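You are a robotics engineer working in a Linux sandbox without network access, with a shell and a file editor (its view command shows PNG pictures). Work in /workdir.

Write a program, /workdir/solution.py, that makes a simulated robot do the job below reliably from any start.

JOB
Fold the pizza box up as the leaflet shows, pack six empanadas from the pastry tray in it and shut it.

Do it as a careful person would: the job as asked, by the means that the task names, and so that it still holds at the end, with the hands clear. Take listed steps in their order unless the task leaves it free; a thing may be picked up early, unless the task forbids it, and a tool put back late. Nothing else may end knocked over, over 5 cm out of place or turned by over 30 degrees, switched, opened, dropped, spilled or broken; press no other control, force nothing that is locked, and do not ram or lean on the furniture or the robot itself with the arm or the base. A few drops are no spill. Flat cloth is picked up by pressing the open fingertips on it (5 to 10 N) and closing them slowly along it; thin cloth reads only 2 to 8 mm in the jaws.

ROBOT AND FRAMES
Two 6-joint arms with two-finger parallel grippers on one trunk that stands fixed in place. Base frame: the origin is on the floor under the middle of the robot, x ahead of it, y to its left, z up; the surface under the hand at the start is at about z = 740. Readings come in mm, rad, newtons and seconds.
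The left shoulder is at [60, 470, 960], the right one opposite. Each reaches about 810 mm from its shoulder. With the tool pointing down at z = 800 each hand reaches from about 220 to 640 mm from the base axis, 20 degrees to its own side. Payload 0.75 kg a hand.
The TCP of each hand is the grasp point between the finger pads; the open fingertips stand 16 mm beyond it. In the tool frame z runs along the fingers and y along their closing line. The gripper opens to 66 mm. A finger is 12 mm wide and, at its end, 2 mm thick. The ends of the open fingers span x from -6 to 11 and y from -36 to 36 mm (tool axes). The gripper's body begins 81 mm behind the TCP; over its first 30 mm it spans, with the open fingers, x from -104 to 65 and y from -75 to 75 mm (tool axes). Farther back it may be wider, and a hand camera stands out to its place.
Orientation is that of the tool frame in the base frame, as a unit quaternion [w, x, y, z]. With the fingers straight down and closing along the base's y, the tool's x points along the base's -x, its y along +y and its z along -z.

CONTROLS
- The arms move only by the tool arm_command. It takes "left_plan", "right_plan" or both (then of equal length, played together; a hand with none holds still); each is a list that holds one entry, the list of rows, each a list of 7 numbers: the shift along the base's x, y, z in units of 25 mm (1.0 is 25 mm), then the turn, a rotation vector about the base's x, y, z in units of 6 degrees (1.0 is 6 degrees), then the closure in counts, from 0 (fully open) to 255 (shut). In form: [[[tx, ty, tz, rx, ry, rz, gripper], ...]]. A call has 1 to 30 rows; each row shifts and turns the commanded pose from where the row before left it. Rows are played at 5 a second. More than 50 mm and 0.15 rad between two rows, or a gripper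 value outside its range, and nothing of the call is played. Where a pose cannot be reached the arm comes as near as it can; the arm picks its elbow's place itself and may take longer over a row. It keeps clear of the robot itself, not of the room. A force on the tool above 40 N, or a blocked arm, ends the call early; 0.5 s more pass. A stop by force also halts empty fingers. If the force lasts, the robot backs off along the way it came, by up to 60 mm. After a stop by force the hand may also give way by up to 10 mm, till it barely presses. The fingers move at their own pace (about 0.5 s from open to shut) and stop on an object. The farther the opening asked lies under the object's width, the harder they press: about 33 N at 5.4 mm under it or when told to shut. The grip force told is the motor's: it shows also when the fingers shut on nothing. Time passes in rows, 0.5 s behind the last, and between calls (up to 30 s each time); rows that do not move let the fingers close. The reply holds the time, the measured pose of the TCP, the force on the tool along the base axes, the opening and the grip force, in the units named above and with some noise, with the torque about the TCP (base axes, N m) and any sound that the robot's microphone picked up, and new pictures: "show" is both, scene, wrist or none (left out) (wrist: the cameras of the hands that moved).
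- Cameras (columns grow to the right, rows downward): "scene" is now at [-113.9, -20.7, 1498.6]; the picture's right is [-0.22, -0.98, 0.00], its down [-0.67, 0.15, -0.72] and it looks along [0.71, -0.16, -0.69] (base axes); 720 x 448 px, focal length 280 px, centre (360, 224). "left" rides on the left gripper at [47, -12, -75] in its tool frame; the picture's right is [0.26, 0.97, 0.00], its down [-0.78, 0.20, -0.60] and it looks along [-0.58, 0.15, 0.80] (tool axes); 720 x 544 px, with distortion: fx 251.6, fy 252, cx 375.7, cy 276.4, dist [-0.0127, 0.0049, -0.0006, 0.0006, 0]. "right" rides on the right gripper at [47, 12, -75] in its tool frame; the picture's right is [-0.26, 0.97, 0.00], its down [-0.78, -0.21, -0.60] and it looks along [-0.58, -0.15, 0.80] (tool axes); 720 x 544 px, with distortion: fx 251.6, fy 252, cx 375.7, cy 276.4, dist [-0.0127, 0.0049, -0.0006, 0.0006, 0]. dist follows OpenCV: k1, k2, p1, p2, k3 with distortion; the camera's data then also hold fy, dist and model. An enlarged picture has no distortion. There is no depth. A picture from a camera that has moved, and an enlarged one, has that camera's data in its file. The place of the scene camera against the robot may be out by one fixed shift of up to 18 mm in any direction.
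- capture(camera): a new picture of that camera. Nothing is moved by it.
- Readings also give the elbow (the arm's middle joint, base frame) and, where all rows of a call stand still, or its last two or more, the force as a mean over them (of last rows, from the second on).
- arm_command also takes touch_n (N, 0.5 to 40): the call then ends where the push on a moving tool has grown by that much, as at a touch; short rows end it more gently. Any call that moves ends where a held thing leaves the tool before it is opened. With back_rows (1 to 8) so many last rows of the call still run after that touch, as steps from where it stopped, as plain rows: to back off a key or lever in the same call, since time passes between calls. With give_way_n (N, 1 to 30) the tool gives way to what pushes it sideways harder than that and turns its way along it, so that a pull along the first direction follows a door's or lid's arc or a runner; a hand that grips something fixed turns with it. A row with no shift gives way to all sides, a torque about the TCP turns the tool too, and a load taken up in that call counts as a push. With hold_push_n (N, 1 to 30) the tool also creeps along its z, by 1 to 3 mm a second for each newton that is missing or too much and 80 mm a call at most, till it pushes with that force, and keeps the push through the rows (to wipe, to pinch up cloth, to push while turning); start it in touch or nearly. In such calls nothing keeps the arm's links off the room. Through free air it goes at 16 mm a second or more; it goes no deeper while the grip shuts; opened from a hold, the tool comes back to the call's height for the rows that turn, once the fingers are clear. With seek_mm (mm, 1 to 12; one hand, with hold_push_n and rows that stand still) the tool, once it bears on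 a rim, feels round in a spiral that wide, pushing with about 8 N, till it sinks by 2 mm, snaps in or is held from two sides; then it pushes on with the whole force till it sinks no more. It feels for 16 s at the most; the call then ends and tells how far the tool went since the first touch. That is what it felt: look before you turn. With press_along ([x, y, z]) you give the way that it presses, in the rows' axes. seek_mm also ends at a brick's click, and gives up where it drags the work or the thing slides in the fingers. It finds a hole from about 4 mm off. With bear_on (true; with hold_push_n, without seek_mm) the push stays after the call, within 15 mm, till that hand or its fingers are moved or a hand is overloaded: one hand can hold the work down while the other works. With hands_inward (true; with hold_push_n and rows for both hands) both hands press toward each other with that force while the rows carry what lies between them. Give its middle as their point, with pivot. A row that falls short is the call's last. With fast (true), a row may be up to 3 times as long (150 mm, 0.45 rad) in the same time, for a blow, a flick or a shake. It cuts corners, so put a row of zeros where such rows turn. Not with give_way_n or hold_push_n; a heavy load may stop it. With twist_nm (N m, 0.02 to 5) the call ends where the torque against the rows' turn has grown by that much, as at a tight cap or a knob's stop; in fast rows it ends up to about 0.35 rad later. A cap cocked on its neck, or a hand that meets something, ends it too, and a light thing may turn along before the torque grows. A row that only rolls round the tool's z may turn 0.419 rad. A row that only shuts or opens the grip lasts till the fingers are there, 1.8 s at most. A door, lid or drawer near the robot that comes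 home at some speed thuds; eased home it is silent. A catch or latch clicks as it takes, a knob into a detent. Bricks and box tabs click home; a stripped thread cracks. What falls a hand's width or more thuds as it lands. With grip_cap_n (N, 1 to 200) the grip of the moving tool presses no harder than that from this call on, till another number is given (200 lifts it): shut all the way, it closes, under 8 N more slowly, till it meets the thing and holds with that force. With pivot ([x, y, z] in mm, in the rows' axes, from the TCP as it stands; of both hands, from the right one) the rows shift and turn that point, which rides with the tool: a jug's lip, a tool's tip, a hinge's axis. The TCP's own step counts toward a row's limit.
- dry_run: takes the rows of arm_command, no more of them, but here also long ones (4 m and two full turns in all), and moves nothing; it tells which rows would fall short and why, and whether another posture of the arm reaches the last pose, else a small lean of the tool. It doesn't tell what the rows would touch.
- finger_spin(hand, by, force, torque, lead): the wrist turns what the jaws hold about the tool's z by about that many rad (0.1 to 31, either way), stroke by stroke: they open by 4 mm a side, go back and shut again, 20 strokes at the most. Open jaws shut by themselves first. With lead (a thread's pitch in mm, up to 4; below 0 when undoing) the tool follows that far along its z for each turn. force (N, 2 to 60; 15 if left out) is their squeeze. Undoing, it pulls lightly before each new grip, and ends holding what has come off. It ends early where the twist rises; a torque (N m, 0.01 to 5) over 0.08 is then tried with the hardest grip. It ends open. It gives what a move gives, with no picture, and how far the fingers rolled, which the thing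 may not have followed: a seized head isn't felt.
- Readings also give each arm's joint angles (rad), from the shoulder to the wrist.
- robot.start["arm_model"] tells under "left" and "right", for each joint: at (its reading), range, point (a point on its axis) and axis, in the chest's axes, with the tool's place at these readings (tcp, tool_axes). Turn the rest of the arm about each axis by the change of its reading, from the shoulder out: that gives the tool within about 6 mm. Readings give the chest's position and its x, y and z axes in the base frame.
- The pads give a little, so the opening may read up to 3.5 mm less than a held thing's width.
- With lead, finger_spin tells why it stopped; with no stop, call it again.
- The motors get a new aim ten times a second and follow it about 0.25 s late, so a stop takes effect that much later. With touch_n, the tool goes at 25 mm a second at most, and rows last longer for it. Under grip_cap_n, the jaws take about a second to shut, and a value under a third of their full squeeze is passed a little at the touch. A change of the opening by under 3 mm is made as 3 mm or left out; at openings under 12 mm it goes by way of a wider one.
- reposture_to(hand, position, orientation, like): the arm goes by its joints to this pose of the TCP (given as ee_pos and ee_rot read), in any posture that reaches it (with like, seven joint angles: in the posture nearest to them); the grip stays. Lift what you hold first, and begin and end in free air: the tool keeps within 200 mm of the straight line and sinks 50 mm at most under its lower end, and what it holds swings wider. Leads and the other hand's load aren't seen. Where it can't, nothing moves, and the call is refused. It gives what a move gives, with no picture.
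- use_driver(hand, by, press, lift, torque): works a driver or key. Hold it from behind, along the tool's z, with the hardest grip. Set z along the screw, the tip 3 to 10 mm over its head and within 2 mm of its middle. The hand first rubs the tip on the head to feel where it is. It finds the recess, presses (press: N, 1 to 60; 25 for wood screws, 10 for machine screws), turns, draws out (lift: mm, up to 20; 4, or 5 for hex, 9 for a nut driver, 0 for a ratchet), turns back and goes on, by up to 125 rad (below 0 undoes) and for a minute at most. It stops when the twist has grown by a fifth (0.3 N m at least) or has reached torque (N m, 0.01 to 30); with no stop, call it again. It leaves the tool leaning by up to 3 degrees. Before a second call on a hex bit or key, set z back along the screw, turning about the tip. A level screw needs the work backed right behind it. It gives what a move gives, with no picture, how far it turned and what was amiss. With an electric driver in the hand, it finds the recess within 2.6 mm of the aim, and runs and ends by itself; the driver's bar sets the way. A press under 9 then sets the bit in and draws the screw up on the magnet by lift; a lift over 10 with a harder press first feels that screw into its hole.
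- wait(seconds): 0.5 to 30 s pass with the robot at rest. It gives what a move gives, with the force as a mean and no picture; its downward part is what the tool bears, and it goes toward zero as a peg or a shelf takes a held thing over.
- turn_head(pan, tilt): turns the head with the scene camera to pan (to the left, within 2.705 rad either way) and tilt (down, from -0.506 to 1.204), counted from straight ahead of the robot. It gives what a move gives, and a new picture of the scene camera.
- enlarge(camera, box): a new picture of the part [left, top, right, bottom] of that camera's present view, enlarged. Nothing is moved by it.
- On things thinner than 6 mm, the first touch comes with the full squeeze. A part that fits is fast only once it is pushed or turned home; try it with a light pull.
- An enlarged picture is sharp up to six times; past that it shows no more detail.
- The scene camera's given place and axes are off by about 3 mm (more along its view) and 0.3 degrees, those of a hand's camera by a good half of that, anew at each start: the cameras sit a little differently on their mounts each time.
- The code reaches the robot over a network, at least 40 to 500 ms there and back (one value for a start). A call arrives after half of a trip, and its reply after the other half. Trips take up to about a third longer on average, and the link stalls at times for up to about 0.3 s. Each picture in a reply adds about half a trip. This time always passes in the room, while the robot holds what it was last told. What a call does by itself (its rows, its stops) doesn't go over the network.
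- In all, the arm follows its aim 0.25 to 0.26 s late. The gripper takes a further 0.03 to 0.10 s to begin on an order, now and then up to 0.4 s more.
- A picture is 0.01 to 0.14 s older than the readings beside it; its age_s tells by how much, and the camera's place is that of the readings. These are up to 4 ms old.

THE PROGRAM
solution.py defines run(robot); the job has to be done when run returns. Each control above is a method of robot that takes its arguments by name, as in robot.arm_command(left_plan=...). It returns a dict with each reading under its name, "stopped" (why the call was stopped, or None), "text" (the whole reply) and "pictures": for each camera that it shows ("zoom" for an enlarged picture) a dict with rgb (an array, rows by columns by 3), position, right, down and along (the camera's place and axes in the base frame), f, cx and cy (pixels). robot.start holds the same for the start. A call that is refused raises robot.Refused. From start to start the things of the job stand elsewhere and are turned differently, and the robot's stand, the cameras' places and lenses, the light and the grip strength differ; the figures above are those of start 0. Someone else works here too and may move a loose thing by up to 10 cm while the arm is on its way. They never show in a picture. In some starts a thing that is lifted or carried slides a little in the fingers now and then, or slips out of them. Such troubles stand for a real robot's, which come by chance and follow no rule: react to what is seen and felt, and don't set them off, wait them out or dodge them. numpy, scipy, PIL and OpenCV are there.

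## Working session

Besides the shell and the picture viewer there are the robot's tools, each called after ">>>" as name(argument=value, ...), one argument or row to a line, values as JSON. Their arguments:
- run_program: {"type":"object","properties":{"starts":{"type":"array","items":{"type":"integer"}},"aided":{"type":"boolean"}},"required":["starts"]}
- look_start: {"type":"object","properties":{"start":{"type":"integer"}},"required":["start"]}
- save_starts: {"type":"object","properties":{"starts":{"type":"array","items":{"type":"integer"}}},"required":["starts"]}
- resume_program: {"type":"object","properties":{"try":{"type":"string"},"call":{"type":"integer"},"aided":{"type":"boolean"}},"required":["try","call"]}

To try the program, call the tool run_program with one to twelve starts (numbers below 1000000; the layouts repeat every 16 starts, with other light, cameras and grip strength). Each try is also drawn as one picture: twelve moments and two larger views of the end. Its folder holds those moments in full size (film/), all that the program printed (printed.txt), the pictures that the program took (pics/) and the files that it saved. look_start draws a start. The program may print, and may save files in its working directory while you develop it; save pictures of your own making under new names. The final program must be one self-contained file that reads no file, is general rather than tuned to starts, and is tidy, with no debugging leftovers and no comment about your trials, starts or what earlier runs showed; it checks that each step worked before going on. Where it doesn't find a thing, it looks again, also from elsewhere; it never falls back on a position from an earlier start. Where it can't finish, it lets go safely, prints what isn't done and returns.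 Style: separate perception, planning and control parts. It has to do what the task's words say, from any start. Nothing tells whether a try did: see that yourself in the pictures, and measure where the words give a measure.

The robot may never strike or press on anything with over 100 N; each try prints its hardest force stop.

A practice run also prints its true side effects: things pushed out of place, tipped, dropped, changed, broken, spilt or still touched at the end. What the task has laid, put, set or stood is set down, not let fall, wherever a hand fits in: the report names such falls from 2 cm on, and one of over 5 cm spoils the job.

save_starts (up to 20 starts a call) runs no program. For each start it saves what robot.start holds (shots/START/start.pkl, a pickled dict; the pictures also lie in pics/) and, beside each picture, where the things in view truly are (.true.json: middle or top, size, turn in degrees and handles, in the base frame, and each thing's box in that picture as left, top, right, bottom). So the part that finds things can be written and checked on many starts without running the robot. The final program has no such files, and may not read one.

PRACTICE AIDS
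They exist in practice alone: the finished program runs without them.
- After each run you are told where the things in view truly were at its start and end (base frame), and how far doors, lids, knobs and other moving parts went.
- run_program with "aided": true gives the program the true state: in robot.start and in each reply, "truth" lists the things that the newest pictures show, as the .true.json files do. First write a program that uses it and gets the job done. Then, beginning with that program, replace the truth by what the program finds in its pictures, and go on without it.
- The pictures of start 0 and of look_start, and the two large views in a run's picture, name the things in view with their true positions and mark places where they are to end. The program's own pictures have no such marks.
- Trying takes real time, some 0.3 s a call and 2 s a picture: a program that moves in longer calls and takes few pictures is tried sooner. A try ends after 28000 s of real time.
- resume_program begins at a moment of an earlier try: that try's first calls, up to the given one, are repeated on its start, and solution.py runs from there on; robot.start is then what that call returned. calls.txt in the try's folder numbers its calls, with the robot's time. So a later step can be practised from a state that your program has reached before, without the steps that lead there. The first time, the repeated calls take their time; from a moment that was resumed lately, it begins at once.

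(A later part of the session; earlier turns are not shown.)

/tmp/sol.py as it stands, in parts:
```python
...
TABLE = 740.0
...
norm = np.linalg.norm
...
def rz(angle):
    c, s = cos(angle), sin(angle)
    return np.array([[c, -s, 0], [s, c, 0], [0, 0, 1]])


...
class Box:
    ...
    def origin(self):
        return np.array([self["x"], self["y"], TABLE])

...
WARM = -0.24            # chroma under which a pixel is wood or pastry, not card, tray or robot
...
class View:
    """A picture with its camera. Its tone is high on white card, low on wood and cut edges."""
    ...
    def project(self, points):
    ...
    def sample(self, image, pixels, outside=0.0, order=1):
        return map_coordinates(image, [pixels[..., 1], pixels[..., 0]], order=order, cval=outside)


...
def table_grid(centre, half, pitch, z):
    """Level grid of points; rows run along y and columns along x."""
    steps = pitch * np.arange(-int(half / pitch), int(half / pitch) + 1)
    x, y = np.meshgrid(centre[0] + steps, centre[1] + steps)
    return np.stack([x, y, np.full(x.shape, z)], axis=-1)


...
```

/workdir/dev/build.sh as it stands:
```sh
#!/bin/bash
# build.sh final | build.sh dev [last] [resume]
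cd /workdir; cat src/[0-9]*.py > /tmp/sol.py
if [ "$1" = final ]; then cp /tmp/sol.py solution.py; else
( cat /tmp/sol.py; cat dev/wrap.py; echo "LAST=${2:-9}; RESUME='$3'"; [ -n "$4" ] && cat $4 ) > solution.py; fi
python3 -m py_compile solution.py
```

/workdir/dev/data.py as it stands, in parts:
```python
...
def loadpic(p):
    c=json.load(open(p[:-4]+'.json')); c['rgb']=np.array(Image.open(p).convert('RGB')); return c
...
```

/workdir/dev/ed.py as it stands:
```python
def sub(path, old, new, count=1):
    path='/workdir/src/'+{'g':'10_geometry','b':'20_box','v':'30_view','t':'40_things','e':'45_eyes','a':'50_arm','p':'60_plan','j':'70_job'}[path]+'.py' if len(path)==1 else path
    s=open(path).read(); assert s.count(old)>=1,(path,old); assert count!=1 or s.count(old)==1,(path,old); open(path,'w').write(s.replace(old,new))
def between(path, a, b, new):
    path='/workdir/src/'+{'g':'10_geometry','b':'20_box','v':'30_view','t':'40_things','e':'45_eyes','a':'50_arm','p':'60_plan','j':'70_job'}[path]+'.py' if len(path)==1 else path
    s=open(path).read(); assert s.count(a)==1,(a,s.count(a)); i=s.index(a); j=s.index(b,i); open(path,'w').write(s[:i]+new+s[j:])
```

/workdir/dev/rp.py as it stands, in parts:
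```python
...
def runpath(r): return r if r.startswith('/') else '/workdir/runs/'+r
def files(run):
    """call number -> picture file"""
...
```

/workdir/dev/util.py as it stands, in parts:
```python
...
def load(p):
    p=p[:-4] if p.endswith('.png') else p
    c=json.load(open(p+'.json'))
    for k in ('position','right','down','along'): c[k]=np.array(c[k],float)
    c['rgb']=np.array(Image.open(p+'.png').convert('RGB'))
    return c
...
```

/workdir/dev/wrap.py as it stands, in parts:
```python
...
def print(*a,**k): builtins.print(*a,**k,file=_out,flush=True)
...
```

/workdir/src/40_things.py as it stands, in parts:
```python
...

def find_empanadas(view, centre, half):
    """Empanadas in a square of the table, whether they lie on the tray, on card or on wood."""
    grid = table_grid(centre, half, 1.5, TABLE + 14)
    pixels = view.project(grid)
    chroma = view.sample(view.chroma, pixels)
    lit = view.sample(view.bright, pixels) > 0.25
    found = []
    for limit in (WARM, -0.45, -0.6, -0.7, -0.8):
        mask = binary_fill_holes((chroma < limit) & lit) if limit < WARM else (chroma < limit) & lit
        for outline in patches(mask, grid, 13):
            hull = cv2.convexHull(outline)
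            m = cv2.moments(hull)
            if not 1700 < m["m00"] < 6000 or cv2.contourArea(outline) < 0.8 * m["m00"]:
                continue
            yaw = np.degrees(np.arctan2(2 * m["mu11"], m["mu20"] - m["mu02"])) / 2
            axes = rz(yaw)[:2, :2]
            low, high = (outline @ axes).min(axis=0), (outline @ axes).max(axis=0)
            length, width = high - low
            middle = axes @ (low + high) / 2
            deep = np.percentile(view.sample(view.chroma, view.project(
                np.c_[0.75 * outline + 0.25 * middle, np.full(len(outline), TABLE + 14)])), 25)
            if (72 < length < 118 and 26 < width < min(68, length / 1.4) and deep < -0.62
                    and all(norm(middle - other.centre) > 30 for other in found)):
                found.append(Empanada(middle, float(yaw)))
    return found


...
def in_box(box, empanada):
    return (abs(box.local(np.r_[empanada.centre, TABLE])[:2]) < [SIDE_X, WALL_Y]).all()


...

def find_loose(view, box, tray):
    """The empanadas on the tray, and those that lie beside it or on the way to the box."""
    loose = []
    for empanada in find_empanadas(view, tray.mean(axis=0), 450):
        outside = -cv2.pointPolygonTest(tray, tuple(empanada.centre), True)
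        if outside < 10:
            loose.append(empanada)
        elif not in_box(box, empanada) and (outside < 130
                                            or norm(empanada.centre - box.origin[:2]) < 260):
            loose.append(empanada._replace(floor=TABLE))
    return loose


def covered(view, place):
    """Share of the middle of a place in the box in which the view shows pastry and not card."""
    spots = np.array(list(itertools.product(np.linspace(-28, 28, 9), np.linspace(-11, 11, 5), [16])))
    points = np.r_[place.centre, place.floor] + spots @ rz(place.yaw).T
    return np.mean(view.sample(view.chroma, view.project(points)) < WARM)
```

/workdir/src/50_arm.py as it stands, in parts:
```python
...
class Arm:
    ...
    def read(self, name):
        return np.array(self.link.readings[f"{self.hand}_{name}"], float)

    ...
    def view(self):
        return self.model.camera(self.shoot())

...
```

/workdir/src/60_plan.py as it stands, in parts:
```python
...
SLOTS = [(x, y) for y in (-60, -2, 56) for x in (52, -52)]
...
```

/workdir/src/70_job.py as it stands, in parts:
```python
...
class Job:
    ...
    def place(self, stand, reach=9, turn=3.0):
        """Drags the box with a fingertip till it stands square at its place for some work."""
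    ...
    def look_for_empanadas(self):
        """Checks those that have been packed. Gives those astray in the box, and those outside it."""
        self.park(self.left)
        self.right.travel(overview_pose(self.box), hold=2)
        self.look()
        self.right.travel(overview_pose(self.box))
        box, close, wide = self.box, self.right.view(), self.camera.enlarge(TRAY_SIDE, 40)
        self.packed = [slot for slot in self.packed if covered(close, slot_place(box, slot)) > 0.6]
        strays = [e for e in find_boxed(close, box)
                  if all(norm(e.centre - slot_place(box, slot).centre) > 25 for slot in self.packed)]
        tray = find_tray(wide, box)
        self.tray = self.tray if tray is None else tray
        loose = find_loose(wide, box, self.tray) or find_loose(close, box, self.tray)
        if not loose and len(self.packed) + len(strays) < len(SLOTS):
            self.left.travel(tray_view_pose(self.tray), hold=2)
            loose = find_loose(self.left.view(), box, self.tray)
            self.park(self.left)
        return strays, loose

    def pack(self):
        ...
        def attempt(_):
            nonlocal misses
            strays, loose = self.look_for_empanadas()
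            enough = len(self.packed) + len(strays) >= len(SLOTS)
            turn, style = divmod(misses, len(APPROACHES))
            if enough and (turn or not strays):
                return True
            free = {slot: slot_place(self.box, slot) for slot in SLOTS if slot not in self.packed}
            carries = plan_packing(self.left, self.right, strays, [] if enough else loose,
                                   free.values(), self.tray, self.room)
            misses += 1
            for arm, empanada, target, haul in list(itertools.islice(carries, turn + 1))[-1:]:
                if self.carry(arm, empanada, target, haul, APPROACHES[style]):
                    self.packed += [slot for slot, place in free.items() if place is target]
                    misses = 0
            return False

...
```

```bash
cd /workdir/dev; cat > fe.py <<'E'
from rp import *
R=[]
for run in ['093_start17']+['081_start%d'%s for s in (16,17,18,20,22,23,25,26,27,28,29,30)]:
    log,F=files(runpath(run)); ns=sorted(F); ns=[n for n in ns if n>(0 if run[:3]=='093' else len(log)-280) and 'scene' not in F[n]]
    if len(ns)>28: ns=ns[::len(ns)//28+1]
    for n in ns:
        v=View(loadpic(F[n]),'zoom' in F[n]); T=np.array([t['centre'][:2] for t in log[n-1][2].get('truth',[]) if t['name']=='empanada']).reshape(-1,2)
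        cam=F[n].split('_')[-1][0]
        for e in find_empanadas(v,np.array([400,0.]) if cam=='z' else v.position[:2],400 if cam=='z' else 200):
            d=norm(T-e.centre,axis=1).min() if len(T) else 999
            sp=np.array(list(itertools.product(np.linspace(-32,32,17),np.linspace(-13,13,9),[14])))@rz(e.yaw).T+np.r_[e.centre,TABLE]
            p=v.project(sp); c=v.sample(v.chroma,p); b=v.sample(v.bright,p)
            R.append((run,n,cam,d<(20 if cam=='z' else 45),e.centre.round(),np.percentile(c,25),np.median(c),c.std(),np.percentile(b,75)))
pickle.dump(R,open('/tmp/fe.pkl','wb'))
for run in sorted({r[0] for r in R}):
    for cam in 'zrl':
        A=np.array([r[5:] for r in R if r[0]==run and r[2]==cam and r[3]])
        if len(A): print(run,cam,len(A),'c25 %.2f..%.2f med %.2f..%.2f sd %.3f..%.3f b75 %.2f..%.2f'%tuple(np.c_[A.min(0),A.max(0)].ravel()))
for r in R:
    if not r[3]: print('FALSE',r[:3],r[4],'%.2f %.2f %.3f %.2f'%r[5:])
E
timeout 550 python3 fe.py | cut -c1-120 | head -70
```

```text
081_start17 z 31 c25 -1.13..-0.94 med -1.03..-0.83 sd 0.112..0.187 b75 0.88..1.28
081_start17 r 4 c25 -1.08..-0.95 med -0.94..-0.85 sd 0.148..0.332 b75 0.86..1.28
081_start17 l 4 c25 -1.00..-0.91 med -0.89..-0.79 sd 0.169..0.241 b75 0.98..1.23
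081_start20 z 92 c25 -0.95..-0.89 med -0.86..-0.81 sd 0.142..0.190 b75 0.89..0.98
081_start22 z 82 c25 -1.01..-0.95 med -0.93..-0.84 sd 0.136..0.176 b75 0.94..1.15
081_start22 r 5 c25 -1.02..-0.97 med -0.92..-0.79 sd 0.174..0.284 b75 1.05..1.19
081_start23 z 36 c25 -1.02..-0.95 med -0.92..-0.84 sd 0.146..0.174 b75 0.98..1.09
081_start23 r 6 c25 -1.01..-0.96 med -0.94..-0.87 sd 0.182..0.256 b75 0.97..1.16
081_start23 l 3 c25 -1.07..-0.94 med -1.01..-0.84 sd 0.125..0.226 b75 0.97..1.10
081_start30 z 68 c25 -0.96..-0.91 med -0.87..-0.79 sd 0.138..0.176 b75 0.91..1.18
081_start30 r 5 c25 -1.04..-0.97 med -0.93..-0.80 sd 0.185..0.331 b75 1.01..1.14
081_start30 l 2 c25 -1.07..-0.97 med -0.97..-0.90 sd 0.200..0.209 b75 1.11..1.18
093_start17 z 51 c25 -1.00..-0.94 med -0.92..-0.84 sd 0.117..0.198 b75 0.82..1.28
093_start17 r 18 c25 -1.05..-0.92 med -0.90..-0.85 sd 0.115..0.323 b75 0.81..1.28
093_start17 l 1 c25 -0.87..-0.87 med -0.76..-0.76 sd 0.179..0.179 b75 1.08..1.08
FALSE ('093_start17', 3, 'z') [ 260. -361.] -0.65 -0.56 0.101 0.38
FALSE ('093_start17', 50, 'z') [ 249. -153.] -0.67 -0.61 0.102 0.38
FALSE ('093_start17', 71, 'z') [ 247. -152.] -0.69 -0.60 0.119 0.33
FALSE ('093_start17', 71, 'z') [ 257. -357.] -0.66 -0.56 0.177 0.39
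FALSE ('093_start17', 148, 'z') [ 250. -157.] -0.68 -0.61 0.125 0.38
FALSE ('093_start17', 169, 'z') [ 247. -152.] -0.68 -0.60 0.118 0.33
FALSE ('093_start17', 169, 'z') [ 257. -357.] -0.66 -0.57 0.181 0.40
FALSE ('093_start17', 221, 'z') [ 249. -155.] -0.68 -0.61 0.117 0.38
FALSE ('093_start17', 259, 'r') [ 246. -194.] -0.65 -0.61 0.138 1.19
FALSE ('093_start17', 279, 'z') [ 259. -361.] -0.66 -0.56 0.140 0.38
FALSE ('093_start17', 298, 'z') [ 251. -163.] -0.68 -0.60 0.152 0.38
FALSE ('093_start17', 379, 'z') [ 258. -354.] -0.67 -0.56 0.176 0.38
FALSE ('093_start17', 582, 'z') [639. 365.] -1.00 -0.88 0.085 0.56
FALSE ('081_start17', 561, 'z') [ 260. -350.] -0.64 -0.56 0.103 0.34
FALSE ('081_start17', 672, 'z') [ 260. -349.] -0.64 -0.56 0.073 0.37
FALSE ('081_start17', 677, 'z') [ 260. -342.] -0.64 -0.58 0.100 0.36
FALSE ('081_start17', 688, 'z') [ 261. -358.] -0.63 -0.57 0.059 0.37
FALSE ('081_start17', 688, 'z') [ 248. -141.] -0.63 -0.61 0.139 0.35
FALSE ('081_start17', 716, 'z') [ 260. -356.] -0.64 -0.56 0.080 0.37
FALSE ('081_start17', 755, 'z') [ 260. -356.] -0.63 -0.56 0.072 0.36
FALSE ('081_start17', 775, 'z') [ 259. -356.] -0.63 -0.61 0.169 0.35
FALSE ('081_start26', 433, 'z') [ 241. -366.] -0.63 -0.56 0.114 0.40
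FALSE ('081_start26', 590, 'z') [ 241. -365.] -0.65 -0.56 0.113 0.40
FALSE ('081_start26', 627, 'z') [ 241. -365.] -0.63 -0.55 0.118 0.40
FALSE ('081_start26', 671, 'z') [ 240. -365.] -0.65 -0.56 0.134 0.40
```

```bash
cd /workdir; cat > /tmp/e2.py <<'E'
import sys; sys.path.insert(0,'dev')
from ed import *
s=open('src/40_things.py').read(); s=s[:s.index('def find_loose(')]+'''def find_loose(view, box, tray):
    """The empanadas on the tray, then any that lie beside it or on the way to the box."""
    on_tray, beside = [], []
    wood = np.median(view.chroma[view.chroma < WARM].tolist() or [WARM])
    for empanada in find_empanadas(view, tray.mean(axis=0), 450):
        outside = -cv2.pointPolygonTest(tray, tuple(empanada.centre), True)
        near = outside < 130 or norm(empanada.centre - box.origin[:2]) < 260
        if outside < 10:
            on_tray.append(empanada)
        elif near and not in_box(box, empanada) and colour_depth(view, empanada) < wood - 0.25:
            beside.append(empanada._replace(floor=TABLE))
    return on_tray + sorted(beside, key=lambda e: norm(e.centre - box.origin[:2]))


def covered(view, place):
    """Share of the middle of a place in the box in which the view shows pastry and not card."""
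    return np.mean(core_chroma(view, place) < WARM)


'''
open('src/40_things.py','w').write(s)
sub('t','''def find_empanadas(''','''def core_chroma(view, place):
    """What a view shows where the middle part of an empanada would be at this place."""
    spots = np.array(list(itertools.product(np.linspace(-30, 30, 13), np.linspace(-12, 12, 7), [12])))
    return view.sample(view.chroma,
                       view.project(np.r_[place.centre, place.floor] + spots @ rz(place.yaw).T))


def colour_depth(view, place):
    return np.percentile(core_chroma(view, place), 25)


def find_empanadas(''')
sub('j','''        if not loose and len(self.packed) + len(strays) < len(SLOTS):
''','''        missing = max(0, len(SLOTS) - len(self.packed) - len(strays))
        if missing and not loose:
''')
sub('j','return strays, loose\n','return strays, loose[:missing]\n')
sub('j','''strays, [] if enough else loose,
                                   free.values(), self.tray, self.room)''','''strays, loose, free.values(),
                                   self.tray, self.room)''')
E
python3 /tmp/e2.py; cd dev; cat > fe.py <<'E'
from rp import *
for d in sorted(glob.glob('/workdir/shots/*/start.pkl'),key=lambda f:int(f.split('/')[-2])):
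    s=pickle.load(open(d,'rb')); v=View(s['pictures']['scene'],True); E=find_empanadas(v,np.array([430,150.]),300)
    p=v.project(table_grid((450,100),330,5,TABLE)); c=v.sample(v.chroma,p); w=np.median(c[c<WARM]); D=[colour_depth(v,e) for e in E]
    print(d.split('/')[-2],len(E),'%.2f %.2f'%(w,np.median(D)-w),end=' | ')
log,F=files(runpath('093_start17'))
for n in (50,148,259,582):
    v=View(loadpic(F[n])); print(n,np.median(v.chroma[v.chroma<WARM]))
E
python3 fe.py
```

```text
0 6 -0.48 -0.53 | 1 6 -0.47 -0.47 | 2 7 -0.38 -0.58 | 3 7 -0.36 -0.50 | 4 7 -0.52 -0.44 | 5 7 -0.49 -0.47 | 6 6 -0.41 -0.50 | 7 6 -0.38 -0.55 | 8 7 -0.52 -0.50 | 9 6 -0.38 -0.52 | 10 6 -0.38 -0.58 | 11 6 -0.33 -0.46 | 12 6 -0.40 -0.51 | 13 8 -0.50 -0.53 | 14 8 -0.49 -0.52 | 15 7 -0.41 -0.49 | 50 -0.46668482
148 -0.46654606
259 -0.45762563
582 -0.4669361
```

```bash
cd /workdir; sed -i 's/< wood - 0.25/< wood - 0.32/' src/40_things.py; bash dev/build.sh dev 8
```

```text
(no output)
```

>>> run_program(
  starts=[34,35,36,38,40,41,42,43,44,45,46,47],
  aided=true,
)

```text
start 34: the program ran to its end; ended at 2315 s after 1112 calls; force stops 1, the hardest at 40 N; side effects: none; picture: runs/094_start34/film.png
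truly, at the start (base frame, mm): pizza box middle [302.0, -255.0, 741.0], turned -176.0 degrees; empanada middle [484.0, 204.0, 758.0], turned 76.0 degrees; pizza box inside top [302.0, -256.0, 743.0], turned -176.0 degrees; empanada middle [298.0, 124.0, 758.0], turned 81.0 degrees; empanada middle [380.0, 107.0, 758.0], turned 77.0 degrees; empanada middle [461.0, 91.0, 758.0], turned 83.0 degrees; empanada middle [321.0, 237.0, 758.0], turned 75.0 degrees; empanada middle [403.0, 221.0, 758.0], turned 82.0 degrees; pastry tray middle [391.0, 164.0, 746.0], turned 79.0 degrees; pizza box wall top middle [290.0, -91.0, 741.0], turned to -0.0 degrees (shut 90.0, open 0.0); pizza box front wall middle [292.0, -119.0, 741.0], turned to -0.0 degrees (shut 90.0, open 0.0); pizza box inner wall middle [288.0, -64.0, 741.0], turned to 0.0 degrees (shut 90.0, open 0.0); pizza box left front ear middle [442.0, -106.0, 741.0], turned to 0.0 degrees (shut 90.0, open 0.0); pizza box right side middle [151.0, -266.0, 741.0], turned to 0.0 degrees (shut 90.0, open 0.0); pizza box left side middle [452.0, -243.0, 741.0], turned to 0.0 degrees (shut 90.0, open 0.0); pizza box back wall middle [312.0, -391.0, 741.0], turned to -0.0 degrees (shut 90.0, open 0.0)
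truly, at the end (base frame, mm): pizza box middle [412.0, -223.0, 741.0], turned -179.0 degrees; empanada middle [462.0, -166.0, 757.0], turned 1.0 degrees; empanada middle [355.0, -166.0, 757.0], turned 1.0 degrees
truly, parts that move: pizza box wall top turns from 90 (shut) to 0 (open) degrees: -0 at the start, -0 to 109 on the way, 81.4 at the end; pizza box front wall turns from 90 (shut) to 0 (open) degrees: -0 at the start, -0.1 to 89.9 on the way, 89.5 at the end; pizza box inner wall turns from 90 (shut) to 0 (open) degrees: 0 at the start, -1 to 108.4 on the way, 97.7 at the end; pizza box left front ear turns from 90 (shut) to 0 (open) degrees: 0 at the start, -14.1 to 142.2 on the way, 89.6 at the end; pizza box right side turns from 90 (shut) to 0 (open) degrees: 0 at the start, 0 to 146.2 on the way, 89.5 at the end; pizza box left side turns from 90 (shut) to 0 (open) degrees: 0 at the start, 0 to 141.3 on the way, 88.7 at the end; pizza box back wall turns from 90 (shut) to 0 (open) degrees: -0 at the start, -0.1 to 90.7 on the way, 87.6 at the end; pizza box left lid wing turns from 90 (shut) to 0 (open) degrees: 0 at the start, 0 to 162.5 on the way, 96.5 at the end

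start 35: the program ran to its end; ended at 2754 s after 1533 calls; force stops 1, the hardest at 40 N; side effects: none; picture: runs/094_start35/film.png
truly, at the start (base frame, mm): pizza box middle [447.0, -328.0, 741.0], turned -178.0 degrees; empanada middle [448.0, 59.0, 758.0], turned -75.0 degrees; pizza box inside top [447.0, -330.0, 743.0], turned -178.0 degrees; empanada middle [367.0, 42.0, 758.0], turned -81.0 degrees; empanada middle [529.0, 76.0, 758.0], turned -82.0 degrees; empanada middle [506.0, 189.0, 758.0], turned -76.0 degrees; empanada middle [343.0, 155.0, 758.0], turned -74.0 degrees; empanada middle [424.0, 172.0, 758.0], turned -80.0 degrees; pastry tray middle [437.0, 115.0, 746.0], turned -78.0 degrees; pizza box front wall middle [442.0, -192.0, 741.0], turned to -0.0 degrees (shut 90.0, open 0.0); pizza box right front ear middle [291.0, -197.0, 741.0], turned to 0.0 degrees (shut 90.0, open 0.0); pizza box wall top middle [440.0, -164.0, 741.0], turned to -0.0 degrees (shut 90.0, open 0.0); pizza box inner wall middle [439.0, -137.0, 741.0], turned to 0.0 degrees (shut 90.0, open 0.0); pizza box right side middle [296.0, -334.0, 741.0], turned to 0.0 degrees (shut 90.0, open 0.0); pizza box left front ear middle [592.0, -184.0, 741.0], turned to 0.0 degrees (shut 90.0, open 0.0); pizza box left side middle [598.0, -322.0, 741.0], turned to 0.0 degrees (shut 90.0, open 0.0)
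truly, at the end (base frame, mm): pizza box middle [451.0, -191.0, 741.0], turned 172.0 degrees; empanada middle [518.0, -155.0, 760.0], turned -137.0 degrees; pizza box inside top [451.0, -192.0, 743.0], turned 172.0 degrees; empanada middle [495.0, -255.0, 757.0], turned 171.0 degrees; empanada middle [387.0, -244.0, 757.0], turned 173.0 degrees; empanada middle [383.0, 33.0, 758.0], turned -167.0 degrees; empanada middle [427.0, 172.0, 758.0], turned -80.0 degrees; empanada middle [509.0, 190.0, 758.0], turned -76.0 degrees; pizza box wall top middle [467.0, -83.0, 791.0], turned to 82.6 degrees (shut 90.0, open 0.0); pizza box left side middle [577.0, -209.0, 766.0], turned to 88.8 degrees (shut 90.0, open 0.0); pizza box inner wall middle [466.0, -87.0, 767.0], turned to 96.5 degrees (shut 90.0, open 0.0); pizza box front wall middle [467.0, -80.0, 766.0], turned to 89.5 degrees (shut 90.0, open 0.0); pizza box left back ear middle [534.0, -315.0, 767.0], turned to 83.9 degrees (shut 90.0, open 0.0); pizza box right side middle [326.0, -173.0, 766.0], turned to 88.9 degrees (shut 90.0, open 0.0); pizza box back wall middle [432.0, -325.0, 745.0], turned to 7.3 degrees (shut 90.0, open 0.0); pizza box right back ear middle [337.0, -287.0, 766.0], turned to 82.6 degrees (shut 90.0, open 0.0)
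truly, parts that move: pizza box front wall turns from 90 (shut) to 0 (open) degrees: -0 at the start, -0.1 to 92.4 on the way, 89.5 at the end; pizza box right front ear turns from 90 (shut) to 0 (open) degrees: 0 at the start, -22.5 to 137.9 on the way, 89.6 at the end; pizza box wall top turns from 90 (shut) to 0 (open) degrees: -0 at the start, -0 to 110.4 on the way, 82.6 at the end; pizza box inner wall turns from 90 (shut) to 0 (open) degrees: 0 at the start, 0 to 108 on the way, 96.5 at the end; pizza box right side turns from 90 (shut) to 0 (open) degrees: 0 at the start, 0 to 144.1 on the way, 88.9 at the end; pizza box left front ear turns from 90 (shut) to 0 (open) degrees: 0 at the start, -18.4 to 135.5 on the way, 89.6 at the end; pizza box left side turns from 90 (shut) to 0 (open) degrees: 0 at the start, 0 to 142.6 on the way, 88.8 at the end; pizza box right lid wing turns from 90 (shut) to 0 (open) degrees: 0 at the start, 0 to 162.5 on the way, 97.2 at the end

start 36: the program ran to its end; ended at 1027 s after 454 calls; force stops 0; side effects: emp box is still touched; emp box inner is still touched; emp box does not stay where it was left; picture: runs/094_start36/film.png
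truly, at the start (base frame, mm): pizza box middle [473.0, -325.0, 741.0], turned -169.0 degrees; empanada middle [582.0, 160.0, 758.0], turned -93.0 degrees; pizza box inside top [473.0, -327.0, 743.0], turned -169.0 degrees; empanada middle [500.0, 168.0, 758.0], turned -97.0 degrees; empanada middle [406.0, 60.0, 758.0], turned -98.0 degrees; empanada middle [489.0, 52.0, 758.0], turned -92.0 degrees; empanada middle [571.0, 44.0, 758.0], turned -99.0 degrees; empanada middle [417.0, 176.0, 758.0], turned -91.0 degrees; pizza box wall top middle [440.0, -164.0, 741.0], turned to -0.0 degrees (shut 90.0, open 0.0); pizza box inner wall middle [435.0, -138.0, 741.0], turned to 0.0 degrees (shut 90.0, open 0.0); pizza box front wall middle [446.0, -192.0, 741.0], turned to -0.0 degrees (shut 90.0, open 0.0); pizza box right front ear middle [298.0, -220.0, 741.0], turned to 0.0 degrees (shut 90.0, open 0.0); pizza box right side middle [324.0, -355.0, 741.0], turned to 0.0 degrees (shut 90.0, open 0.0); pastry tray middle [495.0, 110.0, 746.0], turned -95.0 degrees; pizza box left front ear middle [594.0, -161.0, 741.0], turned to 0.0 degrees (shut 90.0, open 0.0); pizza box left side middle [621.0, -296.0, 741.0], turned to 0.0 degrees (shut 90.0, open 0.0)
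truly, at the end (base frame, mm): pizza box middle [230.0, -816.0, 1036.0], turned -167.0 degrees; empanada middle [582.0, 160.0, 758.0], turned -93.0 degrees; empanada middle [500.0, 168.0, 758.0], turned -97.0 degrees; empanada middle [406.0, 60.0, 758.0], turned -98.0 degrees; empanada middle [489.0, 52.0, 758.0], turned -92.0 degrees; empanada middle [571.0, 44.0, 758.0], turned -99.0 degrees; empanada middle [417.0, 176.0, 758.0], turned -91.0 degrees; pizza box inner wall middle [222.0, -705.0, 973.0], turned to 3.6 degrees (shut 90.0, open 0.0); pizza box front wall middle [235.0, -727.0, 945.0], turned to 53.4 degrees (shut 90.0, open 0.0); pizza box left front ear middle [325.0, -708.0, 988.0], turned to 83.4 degrees (shut 90.0, open 0.0); pizza box wall top middle [229.0, -704.0, 947.0], turned to 90.3 degrees (shut 90.0, open 0.0); pizza box left side middle [342.0, -769.0, 1084.0], turned to 84.5 degrees (shut 90.0, open 0.0); pizza box right front ear middle [139.0, -753.0, 934.0], turned to 85.2 degrees (shut 90.0, open 0.0); pizza box right side middle [102.0, -826.0, 1014.0], turned to 87.0 degrees (shut 90.0, open 0.0); pizza box left back ear middle [305.0, -838.0, 1168.0], turned to 81.9 degrees (shut 90.0, open 0.0); pizza box back wall middle [217.0, -897.0, 1145.0], turned to -3.1 degrees (shut 90.0, open 0.0)
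truly, parts that move: pizza box wall top turns from 90 (shut) to 0 (open) degrees: -0 at the start, -0 to 108 on the way, 90.3 at the end; pizza box inner wall turns from 90 (shut) to 0 (open) degrees: 0 at the start, -1.1 to 13.1 on the way, 3.6 at the end; pizza box front wall turns from 90 (shut) to 0 (open) degrees: -0 at the start, -0.1 to 92 on the way, 53.4 at the end; pizza box right front ear turns from 90 (shut) to 0 (open) degrees: 0 at the start, -27.4 to 140 on the way, 85.2 at the end; pizza box right side turns from 90 (shut) to 0 (open) degrees: 0 at the start, 0 to 145.9 on the way, 87 at the end; pizza box left front ear turns from 90 (shut) to 0 (open) degrees: 0 at the start, -14.2 to 140.9 on the way, 83.4 at the end; pizza box left side turns from 90 (shut) to 0 (open) degrees: 0 at the start, 0 to 141.4 on the way, 84.5 at the end; pizza box right lid wing turns from 90 (shut) to 0 (open) degrees: 0 at the start, 0 to 0.1 on the way, 0.1 at the end

start 38: the program ran to its end; ended at 2512 s after 1215 calls; force stops 0; side effects: none; picture: runs/094_start38/film.png
truly, at the start (base frame, mm): pizza box middle [403.0, -372.0, 741.0], turned -178.0 degrees; empanada middle [327.0, -11.0, 758.0], turned -92.0 degrees; pizza box inside top [403.0, -374.0, 743.0], turned -178.0 degrees; empanada middle [421.0, 96.0, 758.0], turned -93.0 degrees; empanada middle [256.0, 112.0, 758.0], turned -91.0 degrees; empanada middle [410.0, -19.0, 758.0], turned -99.0 degrees; empanada middle [338.0, 104.0, 758.0], turned -97.0 degrees; empanada middle [245.0, -3.0, 758.0], turned -98.0 degrees; pizza box front wall middle [398.0, -236.0, 741.0], turned to -0.0 degrees (shut 90.0, open 0.0); pizza box wall top middle [397.0, -208.0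, 741.0], turned to -0.0 degrees (shut 90.0, open 0.0); pizza box inner wall middle [396.0, -181.0, 741.0], turned to 0.0 degrees (shut 90.0, open 0.0); pastry tray middle [333.0, 47.0, 746.0], turned -95.0 degrees; pizza box right front ear middle [247.0, -240.0, 741.0], turned to 0.0 degrees (shut 90.0, open 0.0); pizza box right side middle [252.0, -377.0, 741.0], turned to 0.0 degrees (shut 90.0, open 0.0); pizza box left front ear middle [549.0, -229.0, 741.0], turned to 0.0 degrees (shut 90.0, open 0.0); pizza box left side middle [554.0, -367.0, 741.0], turned to 0.0 degrees (shut 90.0, open 0.0)
truly, at the end (base frame, mm): pizza box middle [407.0, -207.0, 741.0], turned -177.0 degrees; empanada middle [458.0, -265.0, 757.0], turned -177.0 degrees; pizza box inside top [407.0, -209.0, 743.0], turned -177.0 degrees; empanada middle [351.0, -274.0, 757.0], turned 176.0 degrees; empanada middle [458.0, -211.0, 757.0], turned 180.0 degrees; empanada middle [357.0, -211.0, 757.0], turned 2.0 degrees; empanada middle [453.0, -148.0, 757.0], turned -178.0 degrees; empanada middle [425.0, 99.0, 758.0], turned -93.0 degrees; pastry tray middle [338.0, 49.0, 746.0], turned -95.0 degrees; pizza box wall top middle [403.0, -99.0, 791.0], turned to 83.2 degrees (shut 90.0, open 0.0); pizza box front wall middle [402.0, -95.0, 766.0], turned to 89.5 degrees (shut 90.0, open 0.0); pizza box inner wall middle [403.0, -102.0, 767.0], turned to 96.0 degrees (shut 90.0, open 0.0); pizza box left side middle [534.0, -201.0, 766.0], turned to 89.0 degrees (shut 90.0, open 0.0); pizza box right side middle [281.0, -213.0, 766.0], turned to 88.9 degrees (shut 90.0, open 0.0); pizza box left back ear middle [512.0, -314.0, 766.0], turned to 82.6 degrees (shut 90.0, open 0.0); pizza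 box leaflet middle [738.0, -223.0, 873.0], turned -107.0 degrees
truly, parts that move: pizza box front wall turns from 90 (shut) to 0 (open) degrees: -0 at the start, -1 to 92.3 on the way, 89.5 at the end; pizza box wall top turns from 90 (shut) to 0 (open) degrees: -0 at the start, -0 to 112 on the way, 83.2 at the end; pizza box inner wall turns from 90 (shut) to 0 (open) degrees: 0 at the start, -0.2 to 108.9 on the way, 96 at the end; pizza box right front ear turns from 90 (shut) to 0 (open) degrees: 0 at the start, -27.4 to 139.8 on the way, 89.6 at the end; pizza box right side turns from 90 (shut) to 0 (open) degrees: 0 at the start, 0 to 145.9 on the way, 88.9 at the end; pizza box left front ear turns from 90 (shut) to 0 (open) degrees: 0 at the start, -17.1 to 139 on the way, 89.6 at the end; pizza box left side turns from 90 (shut) to 0 (open) degrees: 0 at the start, 0 to 142.1 on the way, 89 at the end; pizza box right lid wing turns from 90 (shut) to 0 (open) degrees: 0 at the start, 0 to 161.6 on the way, 96.8 at the end

start 40: the program ran to its end; ended at 2610 s after 1106 calls; force stops 0; side effects: none; picture: runs/094_start40/film.png
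truly, at the start (base frame, mm): pizza box middle [361.0, -353.0, 741.0], turned -178.0 degrees; empanada middle [468.0, 103.0, 758.0], turned -85.0 degrees; pizza box inside top [361.0, -354.0, 743.0], turned -178.0 degrees; empanada middle [392.0, -17.0, 758.0], turned -84.0 degrees; empanada middle [303.0, 94.0, 758.0], turned -83.0 degrees; empanada middle [385.0, 98.0, 758.0], turned -89.0 degrees; empanada middle [475.0, -13.0, 758.0], turned -91.0 degrees; empanada middle [309.0, -22.0, 758.0], turned -90.0 degrees; pizza box wall top middle [355.0, -189.0, 741.0], turned to -0.0 degrees (shut 90.0, open 0.0); pizza box front wall middle [356.0, -217.0, 741.0], turned to -0.0 degrees (shut 90.0, open 0.0); pizza box inner wall middle [354.0, -161.0, 741.0], turned to 0.0 degrees (shut 90.0, open 0.0); pizza box left front ear middle [507.0, -210.0, 741.0], turned to 0.0 degrees (shut 90.0, open 0.0); pizza box right front ear middle [205.0, -221.0, 741.0], turned to 0.0 degrees (shut 90.0, open 0.0); pizza box left side middle [512.0, -347.0, 741.0], turned to 0.0 degrees (shut 90.0, open 0.0); pastry tray middle [389.0, 41.0, 746.0], turned -87.0 degrees; pizza box right side middle [210.0, -358.0, 741.0], turned to 0.0 degrees (shut 90.0, open 0.0)
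truly, at the end (base frame, mm): pizza box middle [408.0, -211.0, 741.0], turned 179.0 degrees; empanada middle [465.0, -157.0, 757.0], turned -1.0 degrees; empanada middle [353.0, -153.0, 757.0], turned 179.0 degrees
truly, parts that move: pizza box wall top turns from 90 (shut) to 0 (open) degrees: -0 at the start, -0 to 97.2 on the way, 81.7 at the end; pizza box front wall turns from 90 (shut) to 0 (open) degrees: -0 at the start, -0.1 to 91.2 on the way, 89.5 at the end; pizza box inner wall turns from 90 (shut) to 0 (open) degrees: 0 at the start, 0 to 108.8 on the way, 97.4 at the end; pizza box left front ear turns from 90 (shut) to 0 (open) degrees: 0 at the start, -21.1 to 141.3 on the way, 89.6 at the end; pizza box right front ear turns from 90 (shut) to 0 (open) degrees: 0 at the start, -24.4 to 141.4 on the way, 89.6 at the end; pizza box left side turns from 90 (shut) to 0 (open) degrees: 0 at the start, 0 to 143.6 on the way, 89.4 at the end; pizza box right side turns from 90 (shut) to 0 (open) degrees: 0 at the start, 0 to 144.8 on the way, 89.5 at the end; pizza box lid turns from 90 (shut) to 0 (open) degrees: 0 at the start, -2.9 to 93.8 on the way, 93.8 at the end

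start 41: the program ran to its end; ended at 2154 s after 1021 calls; force stops 0; side effects: none; picture: runs/094_start41/film.png
truly, at the start (base frame, mm): pizza box middle [373.0, -314.0, 741.0], turned 172.0 degrees; empanada middle [408.0, 30.0, 758.0], turned -97.0 degrees; pizza box inside top [373.0, -315.0, 743.0], turned 172.0 degrees; empanada middle [414.0, 146.0, 758.0], turned -91.0 degrees; empanada middle [248.0, 155.0, 758.0], turned -89.0 degrees; empanada middle [325.0, 34.0, 758.0], turned -90.0 degrees; empanada middle [331.0, 150.0, 758.0], turned -95.0 degrees; empanada middle [242.0, 39.0, 758.0], turned -96.0 degrees; pastry tray middle [328.0, 92.0, 746.0], turned -93.0 degrees; pizza box front wall middle [392.0, -179.0, 741.0], turned to -0.0 degrees (shut 90.0, open 0.0); pizza box wall top middle [396.0, -151.0, 741.0], turned to -0.0 degrees (shut 90.0, open 0.0); pizza box right front ear middle [243.0, -157.0, 741.0], turned to 0.0 degrees (shut 90.0, open 0.0); pizza box inner wall middle [400.0, -124.0, 741.0], turned to 0.0 degrees (shut 90.0, open 0.0); pizza box right side middle [224.0, -293.0, 741.0], turned to 0.0 degrees (shut 90.0, open 0.0); pizza box left front ear middle [542.0, -198.0, 741.0], turned to 0.0 degrees (shut 90.0, open 0.0); pizza box left side middle [523.0, -335.0, 741.0], turned to 0.0 degrees (shut 90.0, open 0.0)
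truly, at the end (base frame, mm): pizza box middle [442.0, -392.0, 741.0], turned 157.0 degrees; empanada middle [463.0, -467.0, 757.0], turned 158.0 degrees; pizza box inside top [442.0, -394.0, 743.0], turned 157.0 degrees; empanada middle [368.0, -420.0, 757.0], turned 148.0 degrees; empanada middle [491.0, -417.0, 757.0], turned -21.0 degrees; empanada middle [385.0, -373.0, 757.0], turned 157.0 degrees; empanada middle [511.0, -360.0, 757.0], turned 156.0 degrees; empanada middle [413.0, -318.0, 757.0], turned 155.0 degrees; pizza box lid flap middle [331.0, -657.0, 931.0], turned to 55.0 degrees (shut 90.0, open 0.0); pizza box lid middle [355.0, -601.0, 828.0], turned to 47.2 degrees (shut 90.0, open 0.0); pizza box right lid wing middle [248.0, -543.0, 843.0], turned to 93.5 degrees (shut 90.0, open 0.0); pizza box left lid wing middle [470.0, -636.0, 843.0], turned to 97.1 degrees (shut 90.0, open 0.0); pizza box back wall middle [390.0, -518.0, 743.0], turned to 4.2 degrees (shut 90.0, open 0.0); pizza box right back ear middle [310.0, -448.0, 767.0], turned to 102.3 degrees (shut 90.0, open 0.0); pizza box left back ear middle [495.0, -525.0, 766.0], turned to 101.9 degrees (shut 90.0, open 0.0); pizza box right side middle [325.0, -343.0, 766.0], turned to 88.8 degrees (shut 90.0, open 0.0)
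truly, parts that move: pizza box front wall turns from 90 (shut) to 0 (open) degrees: -0 at the start, -0.1 to 92.8 on the way, 89.5 at the end; pizza box wall top turns from 90 (shut) to 0 (open) degrees: -0 at the start, -0 to 107.8 on the way, 83 at the end; pizza box right front ear turns from 90 (shut) to 0 (open) degrees: 0 at the start, -20.7 to 140.5 on the way, 89.6 at the end; pizza box inner wall turns from 90 (shut) to 0 (open) degrees: 0 at the start, -1.4 to 108.5 on the way, 96.1 at the end; pizza box right side turns from 90 (shut) to 0 (open) degrees: 0 at the start, 0 to 143.5 on the way, 88.8 at the end; pizza box left front ear turns from 90 (shut) to 0 (open) degrees: 0 at the start, -13.1 to 143.1 on the way, 89.6 at the end; pizza box left side turns from 90 (shut) to 0 (open) degrees: 0 at the start, 0 to 140.8 on the way, 89.1 at the end; pizza box lid turns from 90 (shut) to 0 (open) degrees: 0 at the start, -0.1 to 126.5 on the way, 47.2 at the end

start 42: the program ran to its end; ended at 2592 s after 1178 calls; force stops 1, the hardest at 40 N; side effects: emp tray was pushed out of place; picture: runs/094_start42/film.png
truly, at the start (base frame, mm): pizza box middle [466.0, -323.0, 741.0], turned -163.0 degrees; empanada middle [339.0, 34.0, 758.0], turned 170.0 degrees; pizza box inside top [467.0, -325.0, 743.0], turned -163.0 degrees; empanada middle [347.0, 116.0, 758.0], turned 177.0 degrees; empanada middle [471.0, 187.0, 758.0], turned 178.0 degrees; empanada middle [454.0, 22.0, 758.0], turned 176.0 degrees; empanada middle [356.0, 199.0, 758.0], turned 171.0 degrees; empanada middle [463.0, 105.0, 758.0], turned 172.0 degrees; pizza box front wall middle [427.0, -193.0, 741.0], turned to -0.0 degrees (shut 90.0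, open 0.0); pizza box wall top middle [419.0, -166.0, 741.0], turned to -0.0 degrees (shut 90.0, open 0.0); pizza box inner wall middle [411.0, -140.0, 741.0], turned to 0.0 degrees (shut 90.0, open 0.0); pizza box right front ear middle [282.0, -235.0, 741.0], turned to 0.0 degrees (shut 90.0, open 0.0); pastry tray middle [405.0, 110.0, 746.0], turned 174.0 degrees; pizza box right side middle [321.0, -367.0, 741.0], turned to 0.0 degrees (shut 90.0, open 0.0); pizza box left front ear middle [571.0, -148.0, 741.0], turned to 0.0 degrees (shut 90.0, open 0.0); pizza box left side middle [611.0, -280.0, 741.0], turned to 0.0 degrees (shut 90.0, open 0.0)
truly, at the end (base frame, mm): pizza box middle [417.0, -58.0, 741.0], turned 177.0 degrees; empanada middle [461.0, -122.0, 757.0], turned 178.0 degrees; pizza box inside top [417.0, -60.0, 743.0], turned 177.0 degrees; empanada middle [359.0, -114.0, 757.0], turned 180.0 degrees; empanada middle [467.0, -67.0, 757.0], turned 177.0 degrees; empanada middle [362.0, -63.0, 757.0], turned 178.0 degrees; empanada middle [471.0, -5.0, 757.0], turned 178.0 degrees; empanada middle [364.0, -1.0, 757.0], turned 179.0 degrees; pizza box lid flap middle [401.0, -342.0, 947.0], turned to 54.5 degrees (shut 90.0, open 0.0)
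truly, parts that move: pizza box front wall turns from 90 (shut) to 0 (open) degrees: -0 at the start, -0.1 to 92.5 on the way, 89.5 at the end; pizza box wall top turns from 90 (shut) to 0 (open) degrees: -0 at the start, -0 to 110.2 on the way, 82.1 at the end; pizza box inner wall turns from 90 (shut) to 0 (open) degrees: 0 at the start, -1.1 to 109.2 on the way, 97 at the end; pizza box right front ear turns from 90 (shut) to 0 (open) degrees: 0 at the start, -23.5 to 142 on the way, 89.6 at the end; pizza box right side turns from 90 (shut) to 0 (open) degrees: 0 at the start, 0 to 144.3 on the way, 88.8 at the end; pizza box left front ear turns from 90 (shut) to 0 (open) degrees: 0 at the start, -20.7 to 141.6 on the way, 89.6 at the end; pizza box left side turns from 90 (shut) to 0 (open) degrees: 0 at the start, 0 to 143.5 on the way, 89.6 at the end; pizza box right lid wing turns from 90 (shut) to 0 (open) degrees: 0 at the start, 0 to 160.4 on the way, 95.4 at the end

start 43: the program ran to its end; ended at 2556 s after 1237 calls; force stops 0; side effects: none; picture: runs/094_start43/film.png
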